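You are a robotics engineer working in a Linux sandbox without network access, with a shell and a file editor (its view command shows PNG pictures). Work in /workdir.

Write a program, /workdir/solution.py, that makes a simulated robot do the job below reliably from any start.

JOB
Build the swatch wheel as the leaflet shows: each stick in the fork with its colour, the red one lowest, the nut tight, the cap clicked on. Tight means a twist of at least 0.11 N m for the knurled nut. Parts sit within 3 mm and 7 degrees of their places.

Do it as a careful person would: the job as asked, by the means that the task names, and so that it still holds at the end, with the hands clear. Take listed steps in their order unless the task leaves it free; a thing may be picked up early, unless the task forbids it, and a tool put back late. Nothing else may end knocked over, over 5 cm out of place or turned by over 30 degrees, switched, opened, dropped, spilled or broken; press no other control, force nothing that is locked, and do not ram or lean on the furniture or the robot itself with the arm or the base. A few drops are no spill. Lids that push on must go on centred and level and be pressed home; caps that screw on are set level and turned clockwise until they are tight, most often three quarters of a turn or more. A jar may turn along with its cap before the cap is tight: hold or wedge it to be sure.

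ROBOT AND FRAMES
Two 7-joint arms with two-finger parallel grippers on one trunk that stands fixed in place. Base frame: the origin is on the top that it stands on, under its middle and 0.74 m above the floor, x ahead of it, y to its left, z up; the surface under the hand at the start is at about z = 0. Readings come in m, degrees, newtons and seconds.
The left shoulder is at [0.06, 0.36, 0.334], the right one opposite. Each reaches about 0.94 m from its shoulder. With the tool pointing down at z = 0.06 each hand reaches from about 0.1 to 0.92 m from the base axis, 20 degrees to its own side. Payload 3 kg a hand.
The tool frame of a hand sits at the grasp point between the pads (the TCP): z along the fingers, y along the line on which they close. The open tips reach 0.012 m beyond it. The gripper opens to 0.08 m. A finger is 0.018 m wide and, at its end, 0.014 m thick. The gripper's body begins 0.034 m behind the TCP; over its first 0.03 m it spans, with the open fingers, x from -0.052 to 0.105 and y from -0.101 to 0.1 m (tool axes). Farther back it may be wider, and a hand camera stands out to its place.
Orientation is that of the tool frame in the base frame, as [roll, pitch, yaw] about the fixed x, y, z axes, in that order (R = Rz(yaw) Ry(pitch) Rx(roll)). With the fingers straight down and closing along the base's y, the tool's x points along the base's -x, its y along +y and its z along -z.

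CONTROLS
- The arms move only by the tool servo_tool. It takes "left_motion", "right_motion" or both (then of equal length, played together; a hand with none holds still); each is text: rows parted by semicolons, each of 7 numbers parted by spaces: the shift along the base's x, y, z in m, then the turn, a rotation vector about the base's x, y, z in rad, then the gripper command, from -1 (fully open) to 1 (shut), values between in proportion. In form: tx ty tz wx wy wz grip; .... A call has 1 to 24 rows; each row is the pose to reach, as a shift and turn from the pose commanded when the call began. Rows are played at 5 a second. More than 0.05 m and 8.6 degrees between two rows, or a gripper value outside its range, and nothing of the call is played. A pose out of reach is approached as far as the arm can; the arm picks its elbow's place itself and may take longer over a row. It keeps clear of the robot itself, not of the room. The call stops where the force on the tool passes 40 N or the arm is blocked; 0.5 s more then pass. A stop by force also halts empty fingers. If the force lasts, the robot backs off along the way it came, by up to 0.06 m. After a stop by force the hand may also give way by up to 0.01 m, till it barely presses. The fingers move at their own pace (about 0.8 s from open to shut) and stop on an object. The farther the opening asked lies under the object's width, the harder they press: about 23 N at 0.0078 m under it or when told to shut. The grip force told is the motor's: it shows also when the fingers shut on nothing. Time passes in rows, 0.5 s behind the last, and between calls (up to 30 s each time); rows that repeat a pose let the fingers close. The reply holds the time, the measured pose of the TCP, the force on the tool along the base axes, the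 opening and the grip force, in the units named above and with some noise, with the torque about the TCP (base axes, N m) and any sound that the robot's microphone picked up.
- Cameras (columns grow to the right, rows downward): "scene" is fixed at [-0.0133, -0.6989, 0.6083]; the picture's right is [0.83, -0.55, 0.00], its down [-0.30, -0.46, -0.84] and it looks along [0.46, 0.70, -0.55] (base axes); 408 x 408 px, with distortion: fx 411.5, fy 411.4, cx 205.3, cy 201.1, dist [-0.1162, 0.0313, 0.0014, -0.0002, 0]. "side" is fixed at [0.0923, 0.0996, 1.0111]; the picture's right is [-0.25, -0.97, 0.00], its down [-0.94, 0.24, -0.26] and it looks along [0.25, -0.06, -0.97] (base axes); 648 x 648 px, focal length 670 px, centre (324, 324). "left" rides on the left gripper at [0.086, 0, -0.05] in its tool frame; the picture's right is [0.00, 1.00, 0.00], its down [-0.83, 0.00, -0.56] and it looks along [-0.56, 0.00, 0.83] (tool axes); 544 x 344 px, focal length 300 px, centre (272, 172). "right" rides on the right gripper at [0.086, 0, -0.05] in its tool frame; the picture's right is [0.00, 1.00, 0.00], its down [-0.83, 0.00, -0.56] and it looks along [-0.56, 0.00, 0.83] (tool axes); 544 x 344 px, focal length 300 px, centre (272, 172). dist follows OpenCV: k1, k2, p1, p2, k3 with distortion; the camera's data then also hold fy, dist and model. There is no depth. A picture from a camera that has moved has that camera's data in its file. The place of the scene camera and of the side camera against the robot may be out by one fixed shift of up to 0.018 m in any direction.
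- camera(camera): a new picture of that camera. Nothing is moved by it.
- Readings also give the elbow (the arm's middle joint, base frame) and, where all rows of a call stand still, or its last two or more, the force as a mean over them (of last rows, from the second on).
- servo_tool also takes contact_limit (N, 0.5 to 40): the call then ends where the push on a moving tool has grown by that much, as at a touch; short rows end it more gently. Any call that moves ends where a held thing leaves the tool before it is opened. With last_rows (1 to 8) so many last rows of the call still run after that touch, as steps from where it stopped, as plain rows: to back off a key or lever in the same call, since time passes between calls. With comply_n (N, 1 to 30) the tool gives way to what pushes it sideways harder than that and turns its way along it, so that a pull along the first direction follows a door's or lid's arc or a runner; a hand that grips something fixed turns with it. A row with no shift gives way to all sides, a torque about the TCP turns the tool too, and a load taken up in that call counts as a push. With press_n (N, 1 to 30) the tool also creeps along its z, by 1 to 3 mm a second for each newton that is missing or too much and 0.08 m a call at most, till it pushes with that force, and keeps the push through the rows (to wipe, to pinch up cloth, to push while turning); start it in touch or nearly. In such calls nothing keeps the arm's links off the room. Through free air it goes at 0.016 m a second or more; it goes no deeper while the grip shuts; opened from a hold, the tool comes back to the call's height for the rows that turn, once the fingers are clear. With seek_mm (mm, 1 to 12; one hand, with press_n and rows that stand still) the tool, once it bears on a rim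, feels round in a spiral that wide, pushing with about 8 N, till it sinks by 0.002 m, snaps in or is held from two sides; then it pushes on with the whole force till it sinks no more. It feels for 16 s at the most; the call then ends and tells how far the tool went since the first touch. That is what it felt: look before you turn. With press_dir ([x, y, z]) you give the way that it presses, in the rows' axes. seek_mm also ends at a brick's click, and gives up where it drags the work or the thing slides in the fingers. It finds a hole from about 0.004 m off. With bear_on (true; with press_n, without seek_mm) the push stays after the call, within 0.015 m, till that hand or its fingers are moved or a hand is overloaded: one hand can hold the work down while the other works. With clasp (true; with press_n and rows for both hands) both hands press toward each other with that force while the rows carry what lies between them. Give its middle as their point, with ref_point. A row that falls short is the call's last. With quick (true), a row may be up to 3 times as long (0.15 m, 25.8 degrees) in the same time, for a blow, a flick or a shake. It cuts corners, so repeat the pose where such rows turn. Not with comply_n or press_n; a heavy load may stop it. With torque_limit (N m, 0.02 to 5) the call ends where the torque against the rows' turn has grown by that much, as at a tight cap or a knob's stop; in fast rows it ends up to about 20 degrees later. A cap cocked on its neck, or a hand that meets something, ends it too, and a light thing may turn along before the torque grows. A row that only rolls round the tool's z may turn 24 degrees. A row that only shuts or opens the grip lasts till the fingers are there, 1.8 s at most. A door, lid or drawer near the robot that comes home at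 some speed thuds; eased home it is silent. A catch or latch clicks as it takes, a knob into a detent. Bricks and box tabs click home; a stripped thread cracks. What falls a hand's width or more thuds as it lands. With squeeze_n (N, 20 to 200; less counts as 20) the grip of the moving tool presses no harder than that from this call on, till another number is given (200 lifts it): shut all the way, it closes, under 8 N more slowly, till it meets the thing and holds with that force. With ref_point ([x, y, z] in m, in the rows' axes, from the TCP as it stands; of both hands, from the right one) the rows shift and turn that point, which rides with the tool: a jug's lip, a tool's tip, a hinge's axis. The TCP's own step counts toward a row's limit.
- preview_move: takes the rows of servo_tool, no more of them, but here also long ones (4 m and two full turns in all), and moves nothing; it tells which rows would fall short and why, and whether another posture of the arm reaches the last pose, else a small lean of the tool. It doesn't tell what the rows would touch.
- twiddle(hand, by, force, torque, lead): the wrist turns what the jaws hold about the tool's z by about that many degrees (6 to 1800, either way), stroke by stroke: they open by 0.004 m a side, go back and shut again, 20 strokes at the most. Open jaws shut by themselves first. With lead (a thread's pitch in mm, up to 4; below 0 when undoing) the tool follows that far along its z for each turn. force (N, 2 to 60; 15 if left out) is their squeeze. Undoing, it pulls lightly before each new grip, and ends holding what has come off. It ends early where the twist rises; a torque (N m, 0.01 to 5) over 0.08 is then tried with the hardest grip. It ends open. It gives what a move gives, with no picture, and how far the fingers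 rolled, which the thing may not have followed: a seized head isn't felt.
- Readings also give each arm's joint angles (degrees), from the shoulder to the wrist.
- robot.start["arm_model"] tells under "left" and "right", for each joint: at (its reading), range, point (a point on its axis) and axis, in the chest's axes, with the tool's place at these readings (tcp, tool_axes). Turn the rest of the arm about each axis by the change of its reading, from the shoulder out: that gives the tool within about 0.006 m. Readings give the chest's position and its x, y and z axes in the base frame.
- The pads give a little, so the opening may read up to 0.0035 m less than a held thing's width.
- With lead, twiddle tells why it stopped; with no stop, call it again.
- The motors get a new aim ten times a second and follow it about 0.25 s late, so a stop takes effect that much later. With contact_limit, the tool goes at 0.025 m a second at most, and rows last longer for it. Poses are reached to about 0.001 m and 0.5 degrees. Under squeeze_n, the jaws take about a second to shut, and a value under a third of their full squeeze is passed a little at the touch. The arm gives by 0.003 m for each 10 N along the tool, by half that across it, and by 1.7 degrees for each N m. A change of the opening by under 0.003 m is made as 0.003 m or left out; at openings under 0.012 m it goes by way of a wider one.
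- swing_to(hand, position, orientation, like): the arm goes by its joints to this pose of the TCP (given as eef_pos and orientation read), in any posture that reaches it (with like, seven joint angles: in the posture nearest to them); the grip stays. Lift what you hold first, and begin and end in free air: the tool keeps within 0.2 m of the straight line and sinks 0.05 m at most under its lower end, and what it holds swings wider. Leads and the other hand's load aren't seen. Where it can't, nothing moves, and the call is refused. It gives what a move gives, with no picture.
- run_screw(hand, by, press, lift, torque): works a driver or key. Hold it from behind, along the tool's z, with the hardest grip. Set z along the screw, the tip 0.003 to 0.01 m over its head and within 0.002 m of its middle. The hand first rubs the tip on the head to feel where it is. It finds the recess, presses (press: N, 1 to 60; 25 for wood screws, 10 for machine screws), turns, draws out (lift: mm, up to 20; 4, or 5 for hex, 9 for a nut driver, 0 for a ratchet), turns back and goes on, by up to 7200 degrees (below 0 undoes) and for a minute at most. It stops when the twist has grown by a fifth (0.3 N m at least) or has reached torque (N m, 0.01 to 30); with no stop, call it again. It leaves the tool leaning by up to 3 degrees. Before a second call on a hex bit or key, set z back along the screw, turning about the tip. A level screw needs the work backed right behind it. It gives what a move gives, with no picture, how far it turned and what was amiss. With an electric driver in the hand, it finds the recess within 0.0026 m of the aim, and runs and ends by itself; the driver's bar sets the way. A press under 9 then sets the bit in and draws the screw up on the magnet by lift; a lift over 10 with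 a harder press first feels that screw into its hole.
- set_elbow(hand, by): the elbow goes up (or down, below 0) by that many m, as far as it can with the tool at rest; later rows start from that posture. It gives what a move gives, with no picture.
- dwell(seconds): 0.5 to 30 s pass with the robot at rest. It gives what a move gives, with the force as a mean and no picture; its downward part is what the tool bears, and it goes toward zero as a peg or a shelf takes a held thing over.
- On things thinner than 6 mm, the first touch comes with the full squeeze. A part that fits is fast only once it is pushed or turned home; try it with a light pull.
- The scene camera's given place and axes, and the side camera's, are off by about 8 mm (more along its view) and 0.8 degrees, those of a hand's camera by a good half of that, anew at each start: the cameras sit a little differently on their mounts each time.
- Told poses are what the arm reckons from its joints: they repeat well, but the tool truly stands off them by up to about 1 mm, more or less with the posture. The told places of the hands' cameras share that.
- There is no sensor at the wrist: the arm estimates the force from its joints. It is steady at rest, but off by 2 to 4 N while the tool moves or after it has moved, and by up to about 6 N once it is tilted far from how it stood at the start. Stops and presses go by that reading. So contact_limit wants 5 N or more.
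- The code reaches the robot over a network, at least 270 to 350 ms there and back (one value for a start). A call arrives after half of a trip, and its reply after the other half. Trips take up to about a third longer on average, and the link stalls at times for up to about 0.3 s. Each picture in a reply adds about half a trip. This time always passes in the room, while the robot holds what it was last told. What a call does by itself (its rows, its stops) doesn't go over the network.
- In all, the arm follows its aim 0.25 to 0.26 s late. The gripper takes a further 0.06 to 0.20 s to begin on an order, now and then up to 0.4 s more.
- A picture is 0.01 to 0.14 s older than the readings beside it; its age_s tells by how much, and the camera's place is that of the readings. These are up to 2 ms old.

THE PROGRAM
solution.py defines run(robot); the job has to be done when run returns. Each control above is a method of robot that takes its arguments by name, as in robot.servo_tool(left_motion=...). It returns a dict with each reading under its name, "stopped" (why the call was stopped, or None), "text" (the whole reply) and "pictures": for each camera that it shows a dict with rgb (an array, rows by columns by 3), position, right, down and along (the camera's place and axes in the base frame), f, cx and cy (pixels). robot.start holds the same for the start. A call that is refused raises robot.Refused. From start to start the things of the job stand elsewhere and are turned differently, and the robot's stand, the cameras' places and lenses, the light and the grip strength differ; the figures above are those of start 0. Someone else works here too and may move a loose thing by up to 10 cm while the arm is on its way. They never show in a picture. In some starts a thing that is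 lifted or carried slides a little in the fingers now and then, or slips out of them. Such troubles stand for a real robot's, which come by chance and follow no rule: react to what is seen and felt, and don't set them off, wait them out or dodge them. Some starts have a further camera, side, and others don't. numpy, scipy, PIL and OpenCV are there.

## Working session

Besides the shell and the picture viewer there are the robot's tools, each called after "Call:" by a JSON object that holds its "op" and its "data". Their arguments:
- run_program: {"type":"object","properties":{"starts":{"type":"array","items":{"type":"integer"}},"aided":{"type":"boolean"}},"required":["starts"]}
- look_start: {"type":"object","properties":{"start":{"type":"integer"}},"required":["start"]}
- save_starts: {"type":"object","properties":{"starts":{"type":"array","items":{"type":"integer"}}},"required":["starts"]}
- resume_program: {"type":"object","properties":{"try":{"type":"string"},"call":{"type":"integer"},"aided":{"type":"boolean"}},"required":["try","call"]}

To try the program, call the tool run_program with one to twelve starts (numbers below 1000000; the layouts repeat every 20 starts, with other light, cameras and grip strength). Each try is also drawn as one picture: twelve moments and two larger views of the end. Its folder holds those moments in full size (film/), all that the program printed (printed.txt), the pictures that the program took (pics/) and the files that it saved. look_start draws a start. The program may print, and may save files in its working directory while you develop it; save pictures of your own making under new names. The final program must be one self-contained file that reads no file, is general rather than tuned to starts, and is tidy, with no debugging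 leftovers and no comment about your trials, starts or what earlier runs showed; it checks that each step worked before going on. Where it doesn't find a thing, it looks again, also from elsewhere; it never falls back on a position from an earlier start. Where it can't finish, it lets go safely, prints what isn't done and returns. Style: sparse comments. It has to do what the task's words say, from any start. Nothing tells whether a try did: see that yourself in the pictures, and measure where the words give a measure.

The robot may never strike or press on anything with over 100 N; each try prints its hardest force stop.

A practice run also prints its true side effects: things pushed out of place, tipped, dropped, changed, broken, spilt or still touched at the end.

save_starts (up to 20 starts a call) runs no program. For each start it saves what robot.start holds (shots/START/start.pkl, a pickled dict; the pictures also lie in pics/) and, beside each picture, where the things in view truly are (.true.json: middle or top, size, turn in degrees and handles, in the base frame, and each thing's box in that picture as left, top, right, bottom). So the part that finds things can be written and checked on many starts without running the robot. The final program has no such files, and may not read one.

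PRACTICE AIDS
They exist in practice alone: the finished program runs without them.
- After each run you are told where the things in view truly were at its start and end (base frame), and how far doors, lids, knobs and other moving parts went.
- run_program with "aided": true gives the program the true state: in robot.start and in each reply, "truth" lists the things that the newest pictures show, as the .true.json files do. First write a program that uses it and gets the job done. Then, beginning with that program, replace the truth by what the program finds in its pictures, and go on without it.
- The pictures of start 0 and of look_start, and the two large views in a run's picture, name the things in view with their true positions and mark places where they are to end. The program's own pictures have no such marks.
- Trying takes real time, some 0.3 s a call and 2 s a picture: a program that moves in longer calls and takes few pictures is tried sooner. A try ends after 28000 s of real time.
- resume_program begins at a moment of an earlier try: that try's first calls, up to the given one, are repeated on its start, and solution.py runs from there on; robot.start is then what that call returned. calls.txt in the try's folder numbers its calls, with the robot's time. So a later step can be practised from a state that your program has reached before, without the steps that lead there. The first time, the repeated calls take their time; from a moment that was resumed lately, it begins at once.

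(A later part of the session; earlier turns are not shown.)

```bash
cd /workdir; cat src/6_plan.py
```

```text
Grasp = namedtuple('Grasp', 'cost pose lean width opening shallow')  # pose: of the tool, in the thing's footing
Plan = namedtuple('Plan', 'cost arm grasp pick goal place')  # pick, place: postures above both ends


def footing(name, T):
    """The frame in which grasps are given: a stick's own, or a level one under a part."""
    if name in COLOURS:
        return T
    x, y, z = middle_of(name, T)
    if is_upright(T):
        return shift(x, y, T[2, 3])
    return placed((x, y, z - RADIUS[name]), np.degrees(np.arctan2(T[1, 2], T[0, 2])))


def stick_grasp(at, lean, reverse=False, shallow=False):
    """A shallow grasp is for a stick that lies on something: the fingertips rest on that too."""
    pose = shift(at) @ turn('z', 180 * reverse) @ pointing_down(lean) @ shift(z=-0.008)
    if shallow:
        pose = shift(z=-lowest(pose, fingertips(0))) @ pose
    cost = 0.08 * abs(lean) * (1 + 3 * shallow) + 0.5 * (at != 0.04) + 0.5 * reverse + 1.5 * shallow
    return Grasp(cost, pose, lean, STICK_W if at else 2 * RING_R, 0.019, shallow)


def part_grasp(width, yaw, lean=0):
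    pose = turn('z', yaw) @ pointing_down(lean)
    return Grasp(0.04 * abs(lean), shift(z=0.002 - lowest(pose, fingertips(0))) @ pose, lean, width, width + 0.014, False)


def side_grasp(kind, yaw, lean):
    """For a part that lies on its side. Taken askew, it turns as the fingers close."""
    c, s = abs(turn('z', yaw)[:2, 0])
    grasp = part_grasp(2 * RADIUS[kind] * c + HEIGHT[kind] * s, yaw, lean)
    return grasp._replace(cost=grasp.cost + 4 * c * s)


def sweeping(grasp, side, back):
    """The grasp with the hand wide open and off to one side, so that one finger sweeps the part in."""
    way = grasp.pose[:3, 1] * side * (0.037 - grasp.width / 2) - grasp.pose[:3, 2] * (back, back, 0)
    return grasp._replace(cost=grasp.cost + 2 + 200 * back, pose=shift(*way) @ grasp.pose, opening=0.08)


def threading_poses(base, k, held):
    """The tool's poses with stick k high over the pin, and as low as the fingers can go."""
    drop = max(0.0, -lowest(inv(held), fingertips(STICK_W))) + 0.0005
    return [base @ placed((0, 0, z), fork_yaw(k)) @ inv(held) for z in (0.115, seat(k)[2, 3] + drop)]


class Planner:
    """Chooses arms, grasps and free places."""

    def __init__(self, room):
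        self.room, self.failures = room, Counter()

    def best(self, name, grasps, sequel):
        """The easiest plan; sequel(arm, grasp, held) gives the (cost, pose, posture) of its other end."""
        room, best = self.room, None
        thing = room.loose[name]
        options = [(grasp.cost + 0.1 * (arm is not room.last) + 1.5 * self.failures[name, arm.side, grasp.lean], arm, grasp)
                   for grasp in grasps for arm in room.arms]
        for cost, arm, grasp in sorted(options, key=lambda o: o[0]):
            if best and best.cost < cost + 0.15:
                break
            T = footing(name, thing) @ grasp.pose
            pick = room.reach(arm, [above(T), T], grasp.opening, name)
            if pick and (not best or cost + pick[1] < best.cost):
                place = sequel(arm, grasp, inv(T) @ thing)
                if place and (not best or cost + max(pick[1], place[0]) < best.cost):
                    best = Plan(cost + max(pick[1], place[0]), arm, grasp, pick[0], *place[1:])
        return best

    def fitting(self, name):
        """A plan to take a thing to the pin when its turn comes, or None."""
        room, stack = self.room, self.room.stack
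        room.stack = ORDER.index(name) if name in COLOURS else 0 if name == 'collar' else len(ORDER)
        try:
            return self.threading(name) if name in COLOURS else self.centring(name)
        finally:
            room.stack = stack

    def threading(self, name):
        def sequel(arm, grasp, held):
            poses = threading_poses(room.base, room.stack, held)
            found = room.reach(arm, poses, 0.016, name)
            return found and (found[1], poses[0], found[0])

        room = self.room
        way_up = apply(room.loose[name], points_of(name)) + (0, 0, 0.01)
        if room.sticks_gap(way_up, room.placed_sticks()).min() < 0.003:
            return None
        grasps = [stick_grasp(at, lean, False, shallow) for at in (0.04, 0.03, 0.048)
                  for lean, shallow in ((0, False), (10, False), (20, False), (30, False), (36, False), (0, True))]
        return self.best(name, grasps, sequel)

    def centring(self, name):
        def sequel(arm, grasp, held):
            if (arm, grasp.lean) not in hubs:
                hubs[arm, grasp.lean] = self.over_hub(name, arm, grasp.lean)
            return hubs[arm, grasp.lean]

        hubs, leans = {}, (0, 15) if name in ('collar', 'washer') else [0]
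        if is_upright(self.room.loose[name]):
            return self.best(name, [part_grasp(2 * RADIUS[name], *g) for g in itertools.product(range(0, 360, 20), leans)], sequel)

    def over_hub(self, name, arm, lean):
        options = []
        for yaw in (0, -30, -60, -90, -120, -150, 30, 60):
            T = shift(*self.room.base[:2, 3], 0.11) @ part_grasp(0, yaw * arm.outward, lean).pose
            rolls = np.linspace(0, STROKE, 4) if name == 'nut' else [0]
            found = self.room.reach(arm, [T] + [shift(z=-0.058) @ T @ turn('z', roll) for roll in rolls], 0.04, name)
            if found:
                options.append((found[1] + 0.002 * abs(yaw), T, found[0]))
        return min(options, key=lambda o: o[0], default=None)

    def standing(self, name, sequel=None):
        """A plan to tip a lying part up until it falls on its underside."""
        def upright(arm, grasp, held):
            return self.setting_down(name, arm, held, grasp._replace(lean=-24 if grasp.lean > 0 else 48))

        grasps = [part_grasp(2 * RADIUS[name], yaw, lean) for yaw, lean in ((0, 44), (180, -22))]
        return self.best(name, [g._replace(pose=shift(0.002) @ g.pose, cost=0) for g in grasps], sequel or upright)

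    def moving(self, name):
        """A plan to put a thing where it is easier to take."""
        def sequel(arm, grasp, held):
            return self.setting_down(name, arm, held, grasp)

        leans = (0, 15, 30, 40, 50, -15, -24)
        if name in COLOURS:
            return self.best(name, [stick_grasp(*g) for g in itertools.product(
                (0.04, 0.03, 0.05, 0.06, 0.0), leans, (False, True), (False, True))], sequel)
        grasp_at = partial(part_grasp, 2 * RADIUS[name]) if is_upright(self.room.loose[name]) else partial(side_grasp, name)
        grasps = [grasp_at(yaw, lean) for yaw in range(0, 360, 10) for lean in leans]
        return self.best(name, grasps + [sweeping(g, *way) for g in grasps if g.lean == 50
                                         for way in itertools.product((-1, 1), (0, 0.004, 0.008))], sequel)

    def free_gap(self, name, P):
        room = self.room
        return np.min([room.things_gap(P, name), room.leaflet_gap(P) - 0.03, length(P[:, :2] - room.base[:2, 3]) - TIP_END,
                       room.robot_gap(room.last, np.c_[P, np.zeros(len(P))]) - 0.04], 0)

    def setting_down(self, name, arm, held, grasp, anywhere=False):
        """Where this arm can lay down what it holds, so that it is easy to take again: (cost, pose, posture)."""
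        room = self.room
        points = grid(np.arange(0.15, 0.6, 0.03), np.arange(-0.42, 0.43, 0.03), [0])
        gaps = self.free_gap(name, points)
        near = length(points[:, :2] - arm.shoulder[:2])
        start = room.loose[name] if name in room.loose else arm.pose
        merit = (3 * np.minimum(gaps, 0.07) - 0.3 * length(points[:, :2] - start[:2, 3]) -
                 abs(near - np.clip(near, 0.33, 0.55)) - (gaps < 0.03))
        body = apply(held, points_of(name))
        for i, yaw in itertools.product(np.argsort(-merit)[:40], (0, 45, -45, 90, -90, 135, -135, 180)):
            T = turn('z', yaw) @ pointing_down(grasp.lean)
            middle = apply(T, body).mean(0)
            T = shift(*(points[i, :2] - middle[:2]), 0.0006 - lowest(T, np.vstack([body, fingertips(0)]))) @ T
            if self.free_gap(name, apply(T, body) * (1, 1, 0)).min() > 0.018:
                found = room.reach(arm, [above(T), T], grasp.width + 0.014, name)
                if found and (anywhere or (found[1] < 2 and self.is_handy(name, at_rest(name, T @ held)))):
                    return found[1], T, found[0]
        return None

    def is_handy(self, name, T):
        loose, self.room.loose = self.room.loose, {**self.room.loose, name: T}
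        failures, self.failures = self.failures, Counter()
        try:
            if name in PROFILES and not is_upright(T):
                plan = self.standing(name, lambda arm, grasp, held: (0, None, None))
            else:
                plan = self.fitting(name)
            return plan is not None and plan.cost < plan.grasp.cost + 1.5
        finally:
            self.room.loose, self.failures = loose, failures
```

```bash
cd /workdir; cat src/7_job.py
```

```text
Step = namedtuple('Step', 'title thing action tries needed')


class Job:
    def __init__(self, robot):
        self.robot = robot
        self.room = Room([Arm(robot, 'left'), Arm(robot, 'right')])
        self.lookout, self.planner = Lookout(self.room), Planner(self.room)
        self.setbacks, self.last_grasp, self.at_pin = 0, None, None

    # Taking and letting go

    def take(self, name, plan):
        def at_thing():
            return footing(name, room.loose[name]) @ grasp.pose

        room, arm, grasp = self.room, plan.arm, plan.grasp
        dbg('PLAN', name, arm.side, round(plan.cost, 2), 'lean', grasp.lean, grasp.pose[:3, 3] * 1e3, grasp.shallow, plan.pick, plan.place)
        self.last_grasp = name, arm.side, grasp.lean
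        room.go(arm, above(at_thing()), plan.pick)
        arm.move(opening=grasp.opening, rest=2)
        view = arm.look()
        self.lookout.sight(view, name, 0.015)
        if name in COLOURS:
            self.lookout.check_colour(view, name)
        arm.go_on(above(at_thing(), 0.025))
        self.lookout.sight(arm.look(), name, 0.006)
        arm.go_on(at_thing() @ shift(z=-0.002 * grasp.shallow), step=0.003, contact_limit=8)
        if grasp.shallow:
            arm.move(at_thing() @ shift(z=0.002), step=0.0005, contact_limit=6)
        arm.move(opening=0.0)
        if not 0.48 * grasp.width < arm.width < grasp.width + 0.003:
            raise Trouble('the fingers missed the %s' % title(name))
        thing = room.loose.pop(name)
        arm.holds, arm.held, arm.grasp = name, inv(arm.pose) @ thing, grasp
        arm.held[1, 3] -= apply(arm.held, (grasp.pose[0, 3], 0, 0) if name in COLOURS else (0, 0, HEIGHT[name] / 2))[1]
        straight_up = PIN_TOP + 0.008 - thing[2, 3] if apart(thing, room.base) < 0.005 else 0.02
        arm.move(shift(z=straight_up) @ arm.aim, step=0.01, rest=0)
        arm.move(above(arm.aim, 0.1 - straight_up))
        self.check_held(arm)

    def check_held(self, arm):
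        if arm.width < 0.004:
            raise Trouble('the %s slipped out of the fingers' % title(arm.holds))

    def check_grip(self, arm):
        """Looks at how a thing sits in the fingers, before it goes on the pin."""
        self.check_held(arm)
        if self.lookout.sight_held(arm.look()) < 0.35 and self.setbacks < 2:
            raise Trouble('the %s is not in the fingers as it was' % title(arm.holds))

    def carry(self, arm, T, joints):
        self.room.go(arm, T, joints)
        arm.move()
        self.check_held(arm)

    def release(self, arm, gap):
        arm.move(opening=arm.width + gap)
        arm.holds = None

    def set_down(self, arm, T, joints):
        name = arm.holds
        self.carry(arm, above(T), joints)
        arm.go_on(above(T, 0.015))
        arm.move(T, step=0.002, contact_limit=8)
        self.check_held(arm)
        self.lookout.note(name, at_rest(name, arm.pose @ arm.held))
        self.release(arm, 0.014)
        arm.move(above(arm.aim))

    def make_ready(self, name):
        """Moves a thing, or stands it up, until there is a plan to fit it. Gives that plan."""
        room = self.room
        if name not in room.loose:
            self.lookout.search(name)
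        for _ in range(6):
            if name in self.lookout.doubted:
                self.lookout.examine(name)
            plan = self.planner.fitting(name)
            if plan and plan.cost < 5:
                return plan
            lies = name in PROFILES and not is_upright(room.loose[name])
            move = lies and self.planner.standing(name) or self.planner.moving(name)
            if plan and (not move or plan.cost < move.cost + 3):
                return plan
            if not move:
                break
            self.take(name, move)
            self.set_down(move.arm, move.goal, move.place)
        raise Trouble('the %s cannot be reached' % title(name))

    # Onto the pin

    def fit(self, name):
        plan = self.make_ready(name)
        arm = plan.arm
        self.take(name, plan)
        self.at_pin = name
        if name in COLOURS:
            self.thread_stick(ORDER.index(name), plan)
        else:
            self.thread_part(name, plan)
        self.release(arm, 0.006 if name in COLOURS else 0.008)
        arm.move(shift(z=0.125 - arm.aim[2, 3]) @ arm.aim)
        if not self.is_in_place(name, arm.look()):
            raise Trouble('the %s is not in its place' % title(name))

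    def is_in_place(self, name, view):
        """Checks a thing that was let go at the pin, and notes how it sits there."""
        room = self.room
        if name in COLOURS:
            k = ORDER.index(name)
            room.stack += stick_in_fork(view, k, self.lookout.sight_base(view, [room.base @ seat(k)]))
            return room.stack > k
        height = self.lookout.height_on_pin(name, view)
        if height is not None and height > DOWN_LEVEL[name]:
            room.loose[name] = room.base @ shift(z=height)
        elif height is not None:
            room.loose.pop(name, None)
            return True
        return False

    def thread_stick(self, k, plan):
        def over_pin(z, ahead):
            return base @ placed((0, 0, z), fork_yaw(k)) @ shift(ahead) @ inv(arm.held)

        room, arm = self.room, plan.arm
        self.carry(arm, threading_poses(room.base, k, arm.held)[0], plan.place)
        eye = apply(inv(arm.held), arm.mount[:3, 3])
        pin_in_sight = max(0.0, 0.045 + 0.07 * eye[0] / eye[2])
        for attempt, offset in enumerate((0, 0, 0.0009, -0.0009, 0.0016, -0.0016)):
            view = arm.look()
            self.lookout.sight_held(view)
            base = self.lookout.sight_base(view, [arm.pose @ arm.held])
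            hand = hand_body(threading_poses(base, k, arm.held)[1], 0.016)
            if room.clearance(arm, hand, room.other(arm).home_body, arm.holds) < -0.004:
                raise Trouble('the %s has tipped in the fingers' % title(arm.holds))
            arm.go_on(over_pin(PIN_TOP + 0.007, pin_in_sight), rest=2)
            self.check_grip(arm)
            arm.go_on(over_pin(PIN_TOP + 0.003, offset))
            dbg('hover', (inv(base) @ arm.pose @ arm.held)[:3, 3] * 1e3)
            stopped = arm.move(over_pin(PIN_TOP - 0.013, offset), step=0.0015, contact_limit=6)
            self.check_held(arm)
            if not stopped and self.lookout.ring_is_down(arm.look(), 0.08 + 0.05 * attempt):
                arm.move(threading_poses(base, k, arm.held)[1], step=0.003, contact_limit=8)
                return
            arm.go_on(shift(z=0.115 - (arm.aim @ arm.held)[2, 3]) @ arm.aim)
        raise Trouble('the %s does not go on the pin' % title(arm.holds))

    def thread_part(self, kind, plan):
        def at(z):
            return hub @ shift(z=z) @ inv(arm.held)

        def is_on():
            self.check_held(arm)
            return (inv(hub) @ arm.pose @ arm.held)[2, 3] < PIN_TOP - 0.004

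        arm = plan.arm
        arm.held = shift(*arm.held[:3, 3]) @ inv(pointing_down(plan.grasp.lean))
        self.carry(arm, plan.goal, plan.place)
        for each in self.room.arms:
            each.heard_click = False
        for attempt in range(4):
            view = arm.look()
            base = self.lookout.sight_base(view)
            self.lookout.sight_held(view)
            hub = base @ turn('z', yaw_of(plan.goal) + 180 - yaw_of(base))
            arm.go_on(at(PIN_TOP + 0.005), rest=2)
            self.check_grip(arm)
            arm.go_on(at(PIN_TOP + 0.002))
            arm.move(at(PIN_TOP - 0.005), step=0.001, contact_limit=6)
            if attempt and not is_on():
                arm.move(press_n=5, press_dir=[0, 0, -1], seek_mm=1 + attempt, rest=4)
            dbg('entry', (inv(hub) @ arm.pose @ arm.held)[:3, 3] * 1e3)
            if is_on():
                break
            arm.go_on(at(0.11))
        else:
            raise Trouble('the %s does not go on the pin' % kind)
        for _ in range(3):
            before = arm.aim[2, 3]
            if not arm.move(at(LET_GO_LEVEL[kind]), step=0.002, contact_limit=8) or before - arm.aim[2, 3] < 0.001:
                break
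        dbg('down', (inv(hub) @ arm.pose @ arm.held)[:3, 3] * 1e3)

    # Fastening

    def hand_to_hub(self, kind):
        """Brings an open hand over a part on the pin. Gives the arm, the tool's axes and the part's height."""
        for arm in (self.room.last, self.room.other(self.room.last)):
            found = self.planner.over_hub(kind, arm, 0)
            if found:
                self.room.go(arm, *found[1:])
                arm.move(opening=2 * RADIUS[kind] + 0.008, rest=2)
                return arm, turn('z', yaw_of(arm.aim) + 180) @ pointing_down(), self.height_of(kind, arm)
        raise Trouble('the hub is out of reach')

    def height_of(self, kind, arm):
        height = self.lookout.height_on_pin(kind, arm.look())
        if height is None or height > DOWN_LEVEL[kind]:
            raise Trouble('the %s is not down on the pin' % kind)
        return height

    def tighten_nut(self):
        """Stroke by stroke, centring the hand anew each time, as the base is loose."""
        def at_nut():
            return shift(*self.room.base[:2, 3], height + FINGER_TIP + 0.002) @ axes

        arm, axes, height = self.hand_to_hub('nut')
        stops = strokes_at_home = 0
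        for _ in range(45):
            arm.go_on(at_nut(), step=0.01)
            degrees = (height - HOME_LEVEL['nut']) / PITCH * 360 - 60
            stops = stops + 1 if arm.twiddle(np.clip(degrees, 50, STROKE)) else 0
            arm.go_on(at_nut(), rest=2)
            height = self.height_of('nut', arm)
            short = height - HOME_LEVEL['nut']
            strokes_at_home += short < 0.0004
            if (stops >= 2 and short < 0.0007 * (stops - 1)) or strokes_at_home > 10:
                arm.move(shift(z=0.05) @ arm.aim)
                return
            if stops == 5:
                break
        raise Trouble('the nut does not screw down tight')

    def press_cap(self):
        """With the shut fingers, ever harder, until it clicks."""
        def clicked():
            return any(each.heard_click for each in self.room.arms)

        arm, axes, height = self.hand_to_hub('cap')
        top = shift(*self.room.base[:2, 3], height + HEIGHT['cap'] + FINGER_TIP) @ axes
        for force, step in ((24, 0.001), (37, 0.001), (40, 0.005)):
            if not clicked():
                arm.go_on(shift(z=0.004) @ top, opening=0.0, rest=4)
                arm.move(shift(z=-0.0005) @ top, contact_limit=6)
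                arm.move(shift(z=-0.019) @ top, step=step, contact_limit=force)
                dbg('press', force, clicked())
        arm.go_on(shift(z=0.02) @ top, opening=0.03, rest=2)
        if self.height_of('cap', arm) > HOME_LEVEL['cap'] + 0.0007 and not clicked():
            raise Trouble('the cap has not clicked on')

    # The whole job

    def empty_hands(self):
        for arm in self.room.arms:
            if arm.opening == 0:
                arm.move(rest=3)
            if arm.holds and arm.width > 0.004:
                arm.rise()
                choose = partial(self.planner.setting_down, arm.holds, arm, arm.held, arm.grasp)
                place = choose() or choose(anywhere=True)
                if not place:
                    raise Trouble('there is no free place for the %s' % title(arm.holds))
                self.set_down(arm, *place[1:])
            elif arm.opening == 0:
                self.release(arm, 0.01)

    def recover(self, name):
        """Empties the hands and finds the thing again. Tells whether it has come to its place after all."""
        room = self.room
        point = room.last.pose[:3, 3] * (1, 1, 0)
        self.planner.failures[self.last_grasp] += 1
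        if 'base' in self.lookout.doubted:
            self.lookout.seek_base()
        self.empty_hands()
        if name is None:
            return False
        if name == self.at_pin and (name not in room.loose or apart(room.loose[name], room.base) < 0.005):
            room.loose.pop(name, None)
            if any(self.is_in_place(name, view) for view in self.lookout.views_of(room.base[:3, 3] + (0, 0, 0.04), 0.2, 2, 10)):
                return True
            if name in room.loose:
                return False
        self.lookout.search(name, middle_of(name, room.loose[name]) if name in room.loose else point)
        return False

    def finish(self):
        self.empty_hands()
        for arm in self.room.arms:
            self.room.park(arm)

    def attempt(self, step):
        self.last_grasp = None
        for self.setbacks in range(step.tries):
            try:
                if not (self.setbacks and self.recover(step.thing)):
                    step.action()
                return True
            except (Trouble, self.robot.Refused) as trouble:
                print('Setback:', trouble)
        return False

    def steps(self):
        """Things that are hard to take are laid ready first, while there is room round the wheel."""
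        yield Step('find the things', None, self.lookout.survey, 3, True)
        for name in PARTS:
            yield Step('lay the %s ready' % title(name), name, partial(self.make_ready, name), 3, False)
        for name in PARTS:
            yield Step('fit the %s' % title(name), name, partial(self.fit, name), 7, True)
            if name == 'nut':
                yield Step('tighten the nut', None, self.tighten_nut, 3, True)
        yield Step('click the cap on', None, self.press_cap, 3, True)

    def build(self):
        steps = list(self.steps())
        while steps and (self.attempt(steps[0]) or not steps[0].needed):
            steps.pop(0)
        left = [step.title for step in steps if step.needed]
        if not self.attempt(Step('clear the hands', None, self.finish, 3, True)):
            left.append('clear the hands')
        print('Not done: %s.' % ', '.join(left) if left else 'The swatch wheel is built.')


def run(robot):
    Job(robot).build()
```

```bash
cd /workdir; grep -n -B6 -A3 "refused" runs/042_start116/dbg.txt | cut -c1-230 | head -70; grep -n "swing_to" runs/042_start116/calls.txt | sed -n 1,3p | cut -c1-300
```

```text
642-[441] view 112 take
643-[441] stick black [0.28 0.04 0.14] 0.9783 None
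644-[442]   r [ 297.5 -488.3   24.8] w 0.0189 F [-0.1 -1.7  0. ] q [-15.4  11.1 -11.8 169.8  -6.    9.1 -12.2] 
645-[443]   r [ 297.5 -488.3   24.8] w 0.01 F [ 0.  -1.7  0. ] q [-15.4  11.1 -11.8 169.8  -6.    9.1 -12.2] 
646-[444]   r [ 297.1 -488.    44.3] w 0.01 F [ 1.1 -1.8 -0.7] q [-13.8   5.5 -14.3 170.9  -8.7  13.6 -10.6] 
647-[445]   r [ 309.7 -490.3  124.9] w 0.01 F [ 2.1 -0.2 -1.2] q [-14.  -15.3 -14.9 170.7 -12.8  34.6  -7.9] 
648:[446] refused it found no way there; nothing moved
649-[446] route 2
650-[447]   r [ 402.3 -512.   230.1] w 0.01 F [ 0.9 -2.2 -1.6] q [ -7.6 -21.8 -15.3 157.2 -16.1  45.3 -16.9] 
651:[448] refused it found no way there; nothing moved
652-[448] route 2
653-[449]   r [ 444.1 -411.9  210.4] w 0.01 F [ 0.8 -2.6 -1.2] q [ 31.3 -19.7 -36.3 155.9 -38.8  45.3 -69.5] 
654:[450] refused it found no way there; nothing moved
655-[450] route 2
656-[451]   r [ 457.  -302.3  195.2] w 0.01 F [ 0.3 -2.8 -0.7] q [ 54.4 -18.6 -46.8 156.8 -45.6  36.9 -98.4] 
657:[452] refused it found no way there; nothing moved
658-[452] route 2
659-[453]   r [ 497.4 -305.8  269.7] w 0.01 F [ 0.  -1.6 -0.4] q [ 52.4 -23.1 -41.9 148.8 -42.4  46.2 -94.3] 
660:[454] refused it found no way there; nothing moved
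661-[454] route 2
662-[455]   r [ 395.4 -281.5  147.6] w 0.01 F [ 1.5 -2.9 -0.1] q [  63.   -19.4  -53.3  164.   -51.8   35.6 -109.6] 
663:[456] refused it found no way there; nothing moved
664-[456] route 2
665-[457]   r [ 446.3 -230.5  187.6] w 0.01 F [ 0.8 -1.8 -0.3] q [  65.3  -17.3  -49.7  158.2  -54.8   29.8 -109.2] 
666:[458] refused it found no way there; nothing moved
667-[458] route 2
668-[459]   r [ 511.8 -304.1  237.1] w 0.01 F [ 0.2 -2.3 -0.8] q [  60.7  -17.9  -52.   148.6  -47.5   39.5 -110.1] 
669:[460] refused it found no way there; nothing moved
670-[460] >> Setback: the right arm cannot swing there: it found no way there; nothing moved
671-[461]   r [ 511.7 -303.7  237.1] w 0.01 F [ 0.3 -2.3 -0.8] q [  60.7  -17.9  -52.   148.6  -47.5   39.5 -110.2] 
672-[462]   r [ 510.7 -420.   113.9] w 0.01 F [ 0.9 -0.2 -0.9] q [ -6.5  11.5  -0.7 139.1  -2.   39.4  -5.5] 
3:3 5.6 s swing_to
4:4 7.5 s swing_to
7:7 11.8 s swing_to
```

```bash
cd /workdir; grep -n -B8 -A8 "refused" runs/042_start119/dbg.txt | cut -c1-230 | head -50
```

```text
180-[122] part cap [133.11 -71.68   7.7 ] [0.27 1.18 0.16] 0.8602
181-[123]   r [137.  -91.6  42. ] w 0.0293 F [-0.4 -0.3  0.2] q [ 136.    13.8  -51.1  165.3  134.1   22.5 -147.1] 
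182-[124] view 29 take
183-[124] part cap [131.93 -68.32   8.03] [-1.18  3.37  0.33] 0.5697
184-[125]   r [134.8 -80.1  16.4] w 0.0293 F [ 0.6  0.  -0.4] q [ 133.9   23.   -46.   162.5  135.7   29.1 -144.8] 
185-[126]   r [134.8 -80.1  16.4] w 0.0155 F [ 0.5 -0.1 -0.3] q [ 133.9   23.   -46.   162.5  135.7   29.1 -144.8] 
186-[127]   r [134.6 -79.8  36.8] w 0.0155 F [ 0.4  0.5 -1.1] q [ 135.1   16.4  -48.6  163.5  133.1   23.7 -145. ] 
187-[128]   r [ 140.2 -106.4  117. ] w 0.0155 F [-1.1 -1.4 -2.7] q [ 129.3  -17.   -51.5  167.5  131.1   -5.  -157.8] 
188:[129] refused it found no way there; nothing moved
189-[129] route 2
190:[130] refused it found no way there; nothing moved
191-[130] route 2
192:[131] refused it found no way there; nothing moved
193-[131] route 2
194:[132] refused it found no way there; nothing moved
195-[132] route 2
196:[133] refused it found no way there; nothing moved
197-[133] route 2
198:[134] refused it found no way there; nothing moved
199-[134] route 2
200-[135]   r [240.8  50.4 240.2] w 0.0155 F [-0.3  0.7 -3.4] q [ 111.3  -20.3  -45.3  154.1  106.3   13.7 -142.5] 
201-[136]   r [ 366.8 -157.4  116.9] w 0.0155 F [0.5 1.3 3. ] q [ 52.5   4.4  -2.7 154.5 -67.9  52.6 -26.7] 
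202-[137]   r [ 366.7 -157.3  116.9] w 0.0155 F [0.6 1.3 3. ] q [ 52.5   4.4  -2.7 154.5 -67.8  52.6 -26.7] 
203-[138]   r [ 407.5 -197.6   31.9] w 0.0155 F [1.3 0.8 1.8] q [ 47.3  21.7  -7.9 148.4 -85.2  44.8 -13.8] 
204-[139]   r [ 413.8 -204.2   17.7] w 0.0155 F [0.  1.  2.2] q [ 46.5  24.7  -8.5 146.9 -87.8  43.9 -11.7] 
205-[140]   r [ 413.8 -204.2   17.8] w 0.0295 F [-0.1  1.2  2.1] q [ 46.5  24.7  -8.5 146.9 -87.8  43.9 -11.7] 
206-[141]   r [ 366.5 -157.4  116.8] w 0.0295 F [1.1 0.9 1.2] q [ 51.2   4.4  -1.4 154.5 -67.9  52.7 -26.6] 
```

```bash
cd /workdir; grep -n "PLAN black" -A0 runs/042_start116/dbg.txt | cut -c1-300; sed -n 672,720p runs/042_start116/dbg.txt | cut -c1-200; sed -n 444,462p runs/042_start116/calls.txt | cut -c1-200; grep -h -c refused runs/04*/dbg.txt runs/039*/dbg.txt runs/038*/dbg.txt 2>/dev/null | tr '\n' ' '
```

```text
636:[436] PLAN black right 4.65 lean 10 [41.39  0.    7.88] False [-13.14 -14.86 -15.64 170.25 -12.85  34.3   -7.71] [  89.02  -17.72  -69.91  168.48  -63.97   16.77 -127.5 ]
--
691:[476] PLAN black right 2.32 lean 0 [30.  0. 12.] True [ -8.     5.64  -0.   151.15   0.    23.21  -8.28] [  34.77   -8.39   -0.04  166.28   -0.01   22.12 -172.96]
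[462]   r [ 510.7 -420.   113.9] w 0.01 F [ 0.9 -0.2 -0.9] q [ -6.5  11.5  -0.7 139.1  -2.   39.4  -5.5] 
[463]   r [ 510.8 -419.8  114.3] w 0.01 F [ 0.8 -0.5 -1.2] q [ -6.5  11.5  -0.8 139.1  -2.   39.4  -5.6] 
[464]   r [ 497.2 -419.7   28.6] w 0.01 F [ 1.3 -1.6 -0.7] q [ -6.5  23.3  -1.  139.9  -2.3  26.7  -5.3] 
[465]   r [ 495.7 -419.6   13.7] w 0.01 F [ 0.  -2.1  1.1] q [ -6.5  25.7  -1.1 139.5  -2.4  24.8  -5.2] 
[466]   r [ 495.6 -419.6   13.7] w 0.024 F [-0.1 -2.1  1. ] q [ -6.5  25.7  -1.1 139.5  -2.4  24.8  -5.2] 
[467]   r [ 510.9 -419.8  114.4] w 0.024 F [ 0.3 -1.9 -1.6] q [ -6.4  11.4  -0.9 139.1  -2.   39.4  -5.6] 
[468]   r [ 528.5 -418.3  217. ] w 0.024 F [ 0.8 -1.1 -1.6] q [ -5.4  11.7  -0.7 118.6  -2.7  77.6  -4.8] 
[469]   r [ 528.5 -418.5  216.8] w 0.0794 F [ 0.8 -1.2 -1.6] q [ -5.4  11.8  -0.7 118.6  -2.7  77.7  -4.8] 
[470] view 113 view_from
[471]   r [ 485.3 -418.7  157.4] w 0.0794 F [ 0.8 -1.7  0.7] q [ -6.3   2.1  -1.2 143.5  -2.   44.5  -5.8] 
[472]   r [ 485.4 -418.7  157.2] w 0.0794 F [ 0.8 -1.7  0.7] q [ -6.3   2.2  -1.2 143.4  -2.   44.6  -5.8] 
[473] view 114 view_from
[474]   r [ 533.7 -420.4  156.6] w 0.0794 F [ 0.6 -2.  -0.2] q [ -12.4    3.4    5.2  148.4    3.4   18.2 -190.4] 
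[475]   r [ 533.7 -420.4  156.6] w 0.0794 F [ 0.5 -2.  -0.1] q [ -12.4    3.4    5.2  148.4    3.4   18.2 -190.3] 
[476] view 115 view_from
[476] spot black [ 454.3  -419.89    1.  ] [1.   0.01 0.  ] [0. 0. 1.] 0.9938 [[0.19 0.19 0.2 ]
 [0.21 0.21 0.22]
 [0.17 0.17 0.18]]
[476] search found black [ 454.3  -419.89    1.  ]
[476] PLAN black right 2.32 lean 0 [30.  0. 12.] True [ -8.     5.64  -0.   151.15   0.    23.21  -8.28] [  34.77   -8.39   -0.04  166.28   -0.01   22.12 -172.96]
[477]   r [ 483.5 -419.9  112.8] w 0.0794 F [ 0.6 -2.3 -0.1] q [ -6.2   5.6  -1.7 151.3   0.8  23.1  -8.7] 
[478]   r [ 483.5 -419.9  112.8] w 0.0192 F [ 0.6 -2.3  0. ] q [ -6.2   5.6  -1.7 151.2   0.8  23.1  -8.8] 
[479] view 116 take
[479] stick black [ 0.25  0.02 -0.28] 0.9907 [0.22 0.22 0.23]
[480]   r [ 484.7 -419.6   37.4] w 0.0192 F [ 0.4 -2.2  0. ] q [ -6.8  19.5  -0.9 149.    2.2  11.5  -9.8] 
[481] view 117 take
[481] stick black [0.31 0.39 0.31] 0.8685 [0.3  0.3  0.31]
[482]   r [ 485.1 -419.7   15.1] w 0.0192 F [-0.7 -0.6  0. ] q [ -7.   23.8  -0.5 147.7   2.4   8.4  -9.9] 
[483]   r [ 485.  -419.4   12.1] w 0.0192 F [-0.8 -0.6  2.4] q [ -6.8  24.4  -0.7 147.5   2.4   8.   -9.8] 
[484]   r [ 485.2 -419.4   12.1] w 0.0097 F [-0.3 -0.8  3.5] q [ -6.7  24.4  -0.7 147.5   2.3   8.1  -9.8] 
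[485]   r [ 484.9 -419.5   30.7] w 0.0097 F [ 1.1 -1.7 -0.7] q [ -6.6  20.8  -1.  148.6   2.2  10.6  -9.7] 
[486]   r [ 485.  -419.6  111.1] w 0.0097 F [ 1.1 -1.9 -1.3] q [ -5.7   6.1  -2.1 151.    0.7  23.   -8.6] 
[487]   r [ 342.7 -164.1  126. ] w 0.0097 F [ 1.1 -3.2  0.1] q [  33.7   -8.3    1.2  166.5    0.6   21.7 -172.9] 
[488]   r [ 342.8 -164.2  126. ] w 0.0097 F [ 1.1 -3.2  0.1] q [  33.7   -8.3    1.2  166.4    0.6   21.7 -172.9] 
[489] view 118 thread_stick
[489] held black [-0.33  0.26 -0.11] [-0.01 -0.02 -0.03] 0.9045 [-0.46  0.24  0.01] [-0.04  0.08 -0.  ] 0.9047 1.2669 
[489] base [ 369.87 -150.06   -0.33] [-0.  -0.   0.1] 0.9431
[490]   r [ 342.4 -164.5   97. ] w 0.0097 F [ 1.2 -1.   0.1] q [  33.7   -1.6    1.1  166.2    0.3   15.3 -173.3] 
[491] view 119 check_grip
[491] held black [ 0.06 -0.05 -0.03] [-0.    0.06 -0.09] 0.812 [ 0.17 -0.04 -0.19] [ 0.13  0.7  -0.1 ] 0.832 0.1428 
[492]   r [ 342.8 -164.3   93.4] w 0.0097 F [ 1.7 -0.9 -0.1] q [  33.6   -0.7    1.1  166.1    0.3   14.5 -173.2] 
[492] hover [-0.08  0.04 82.56]
[493]   r [ 342.6 -164.4   77.1] w 0.0097 F [ 1.7 -1.2  0. ] q [  33.5    3.3    1.1  165.6    0.    11.  -173. ] 
[494] view 120 thread_stick
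[494] tipped [ 2. -1.] 0.3926 0.2019
[495]   r [ 342.4 -164.5   61.3] w 0.0097 F [ 0.3 -0.8 -1.2] q [  33.4    7.1    1.1  165.    -0.5    7.8 -172.6] 
[496]   r [ 342.4 -164.5   61.3] w 0.0159 F [ 0.2 -0.8 -1.2] q [  33.4    7.1    1.1  165.    -0.5    7.7 -172.6] 
[497]   r [ 342.4 -164.1  125.4] w 0.0159 F [ 0.1 -1.3 -1.6] q [  32.8   -8.2    2.1  166.4    0.7   21.9 -173.4] 
[498] view 121 fit
444 771.9 s servo_tool
445 773.5 s servo_tool
446 775.7 s swing_to
447 778.4 s swing_to
448 780.5 s swing_to
449 782.2 s swing_to
450 784.0 s swing_to
451 785.6 s swing_to
452 787.5 s swing_to
453 789.4 s servo_tool
454 793.1 s swing_to
455 794.4 s servo_tool
456 796.0 s servo_tool
457 798.6 s servo_tool
458 800.3 s servo_tool
459 801.9 s servo_tool
460 804.7 s swing_to
461 806.5 s servo_tool
462 806.8 s camera
0 0 0 0 0 8 0 0 6 0 0 0 0 0 0 0 4 0 0 5 0 
```

```bash
cd /workdir; cat dev/build.sh; ls dev | tr '\n' ' '; cat dev/tail*.py 2>/dev/null | head -120; cat dev/x5.py; cat dev/summ.py
```

```text
#!/bin/bash
# build.sh [final | RUN SNAPNAME]   (prints the try and call for resume_program)
cd /workdir
if [ "$1" = final ]; then cat src/[1-8]*.py | grep -vE '^\s*(dbg(_view)?|snap)\(' > solution.py
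else cat src/[1-8]*.py $EXTRA > solution.py
  if [ -n "$1" ]; then D=$(ls -d /workdir/runs/$1* | head -1); echo "REPLAY = ('$D/log.pkl', '$2')" >> solution.py
    python3 -c "
import pickle,re
L=pickle.load(open('$D/log.pkl','rb')); n=L['snaps']['$2'][0]
print('$D'.split('/')[-1],'call',n,'refused before:',sum(isinstance(c[2],str) for c in L['calls'][:n]),'of',len(L['calls']),'calls.txt lines',len(open('$D/calls.txt').readlines()))"
  else echo "REPLAY = None" >> solution.py; fi
  cat dev/tail.py >> solution.py
fi
python3 -m py_compile solution.py && wc -l solution.py
ba1.pkl ba1.py build.sh collect.py data.py ed.py geo.py held.pkl lib0.py lib1.py lint.py mont.py notes.md off.py replay.py showlog.py src_v1 src_v2 src_v3 src_v4 src_v5 summ.py t1.py t10.py t11.py t12.py t13.py t14.py t15.py t16.py t17.py t18.py t19.py t2.py t20.py t21.py t22.py t23.py t3.py t30.py t31.py t32.py t33.py t34.py t35.py t36.py t37.py t38.py t39.py t4.py t40.py t41.py t42.py t43.py t5.py t6.py t7.py t8.py t9.py tail.py thr.py world.pkl x1.py x2.py x3.py x4.py x5.py 

import pickle, sys, time, traceback
np.set_printoptions(precision=2, suppress=True, linewidth=200)
LOG = dict(calls=[], views=[])
import io
DBG = io.StringIO()
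_print = print
def print(*a, **k):
    if not k: _print('[%d] >>' % len(LOG['calls']), *a, file=DBG)
    _print(*a, **k)
def dbg(*a):
    print('[%d]' % len(LOG['calls']), *[round(v, 4) if isinstance(v, float) else v for v in a], file=DBG)
def dbg_view(v):
    f = sys._getframe(2)
    LOG['views'].append(dict(call=len(LOG['calls']) - 1, side=v.arm.side, tool=v.tool, width=v.width, mount=v.arm.mount, gains=v.arm.gains, tag='%s:%d' % (f.f_code.co_name, f.f_lineno)))
    dbg('view', len(LOG['views']) - 1, f.f_code.co_name)
class Recorder:
    def __init__(s, robot, start):
        s.robot, s.Refused, s.start = robot, robot.Refused, start
        LOG['start'] = start
    def __getattr__(s, name):
        def call(**kw):
            try: r = getattr(s.robot, name)(**kw)
            except s.Refused as e: r = str(e)
            LOG['calls'].append((name, kw, r))
            if isinstance(r, str): raise s.Refused(r)
            return r
        return call
class _P(pickle.Pickler):
    def persistent_id(s, o):
        if isinstance(o, Recorder): return 'robot'
        if isinstance(o, type) and o.__name__ in ('Job', 'Arm', 'Room', 'View', 'Lookout', 'Planner', 'Grasp', 'Plan'): return o.__name__
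    def reducer_override(s, o):
        if type(o).__name__ in ('Job', 'Arm', 'Room', 'View', 'Lookout', 'Planner'): return object.__new__, (type(o),), o.__dict__
        return NotImplemented
def freeze(job):
    f = io.BytesIO(); _P(f).dump(job); return f.getvalue()
def thaw(data, robot):
    class U(pickle.Unpickler):
        def persistent_load(s, p): return robot if p == 'robot' else globals()[p]
    return U(io.BytesIO(data)).load()
LOG['snaps'] = {}
def snap(job, name):
    LOG['snaps'][name] = (len(LOG['calls']), len(LOG['views']), freeze(job)); dbg('==== STEP', name)
_attempt, _steps, _init = Job.attempt, Job.steps, Job.__init__
def label(step):
    w = step.title.split()
    return {'find': 'survey', 'lay': 'ready ' + w[2], 'fit': w[2], 'tighten': 'tighten', 'click': 'press', 'clear': 'end'}[w[0]]
def attempt(self, step):
    snap(self, label(step)); return _attempt(self, step)
Job.attempt = attempt
_run = run
def run(robot):
    old = pickle.load(open(REPLAY[0], 'rb')) if REPLAY else None
    rec = Recorder(robot, old['start'] if old else robot.start)
    if old:
        n, nv, data = old['snaps'][REPLAY[1]]
        LOG['calls'], LOG['views'] = old['calls'][:n], old['views'][:nv]
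        def init(self, robot):
            _init(self, robot); other = thaw(data, robot)
            for a, b in list(zip(self.room.arms, other.room.arms)) + [(getattr(self, n), getattr(other, n)) for n in ('room', 'lookout', 'planner')]:
                for k, v in a.__dict__.items(): b.__dict__.setdefault(k, v)
            self.__dict__.update(other.__dict__)
        def steps(self):
            S = list(_steps(self)); names = [label(s) for s in S]
            S = S[names.index(REPLAY[1]):]
            return [s for s in S[:globals().get('STEPS', 99)]]
        Job.__init__, Job.steps = init, steps
    try: _run(rec)
    except Exception: print(traceback.format_exc()[-600:])
    finally:
        pickle.dump(LOG, open('log.pkl', 'wb')); open('dbg.txt', 'w').write(DBG.getvalue())
        print('calls', len(LOG['calls']), 'views', len(LOG['views']), 'cpu', round(time.process_time()))
Grasp.__new__.__defaults__=(None,)
STEPS = 1
import sys,glob,re,pickle,numpy as np
def nums(s): return [float(x) for x in re.findall(r'-?\d+\.?\d*(?:e-?\d+)?',s)]
for d in sorted(glob.glob('/workdir/runs/%s*'%sys.argv[1])):
    print('##',d.split('/')[-1]); step=''; hov=0; tw=[]; out=[]; pr=[]
    for l in open(d+'/dbg.txt'):
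        m=re.match(r'\[(\d+)\] (.*)',l.rstrip())
        if not m: continue
        n,t=m.groups(); t=re.sub(r' +',' ',t); w=t.split()
        if not w: continue
        if t.startswith('==== STEP'): step=t[10:]; hov=0
        elif w[0] in('hover','entry'):
            hov+=1
            if hov>1: out.append('%s %s retry %d'%(n,step,hov))
        elif w[0]=='held' and w[1]!='free':
            v=nums(t)
            if max(map(abs,v[0:3]))>1 or v[6]<.4: out.append(n+' '+t)
        elif w[0]=='>>' and 'left out' not in t or w[0] in('refused','search'): out.append(n+' '+t[:150])
        elif w[0]=='twiddle': tw.append(w[2])
        elif w[0]=='press': pr.append(w[1]+w[2][0])
        elif w[0]=='on' and w[2]=='cap': pr.append('%s'%w[3])
        elif w[0]=='on' and (w[2]!='nut' and (abs(float(w[3])-{'collar':12,'washer':49.5}[w[2]])>1.2) or float(w[4])<.5): out.append(n+' '+t)
        elif w[0]=='seated' and float(w[-2])<.6: out.append(n+' '+step+' '+t)
        elif w[0]=='base' and float(w[-1])<.75: out.append(n+' '+t)
        elif w[0] in 'lr' and 'stopped' in t and not re.search('as much as was asked|torque asked',t): out.append(n+' '+step+' '+t[t.index('stopped'):][:110])
    L=pickle.load(open(d+'/log.pkl','rb'))
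    for i,c in enumerate(L['calls']):
        if isinstance(c[2],dict):
            for k,v in c[2].items():
                if 'leant' in k or (k=='heard' and v!='snap') or 'touch' in k and 'since' not in k: out.append('%d %s %s'%(i+1,k,v))
    print('\n'.join(out)); print('twiddles',len(tw),tw[-4:],'press',pr)
```

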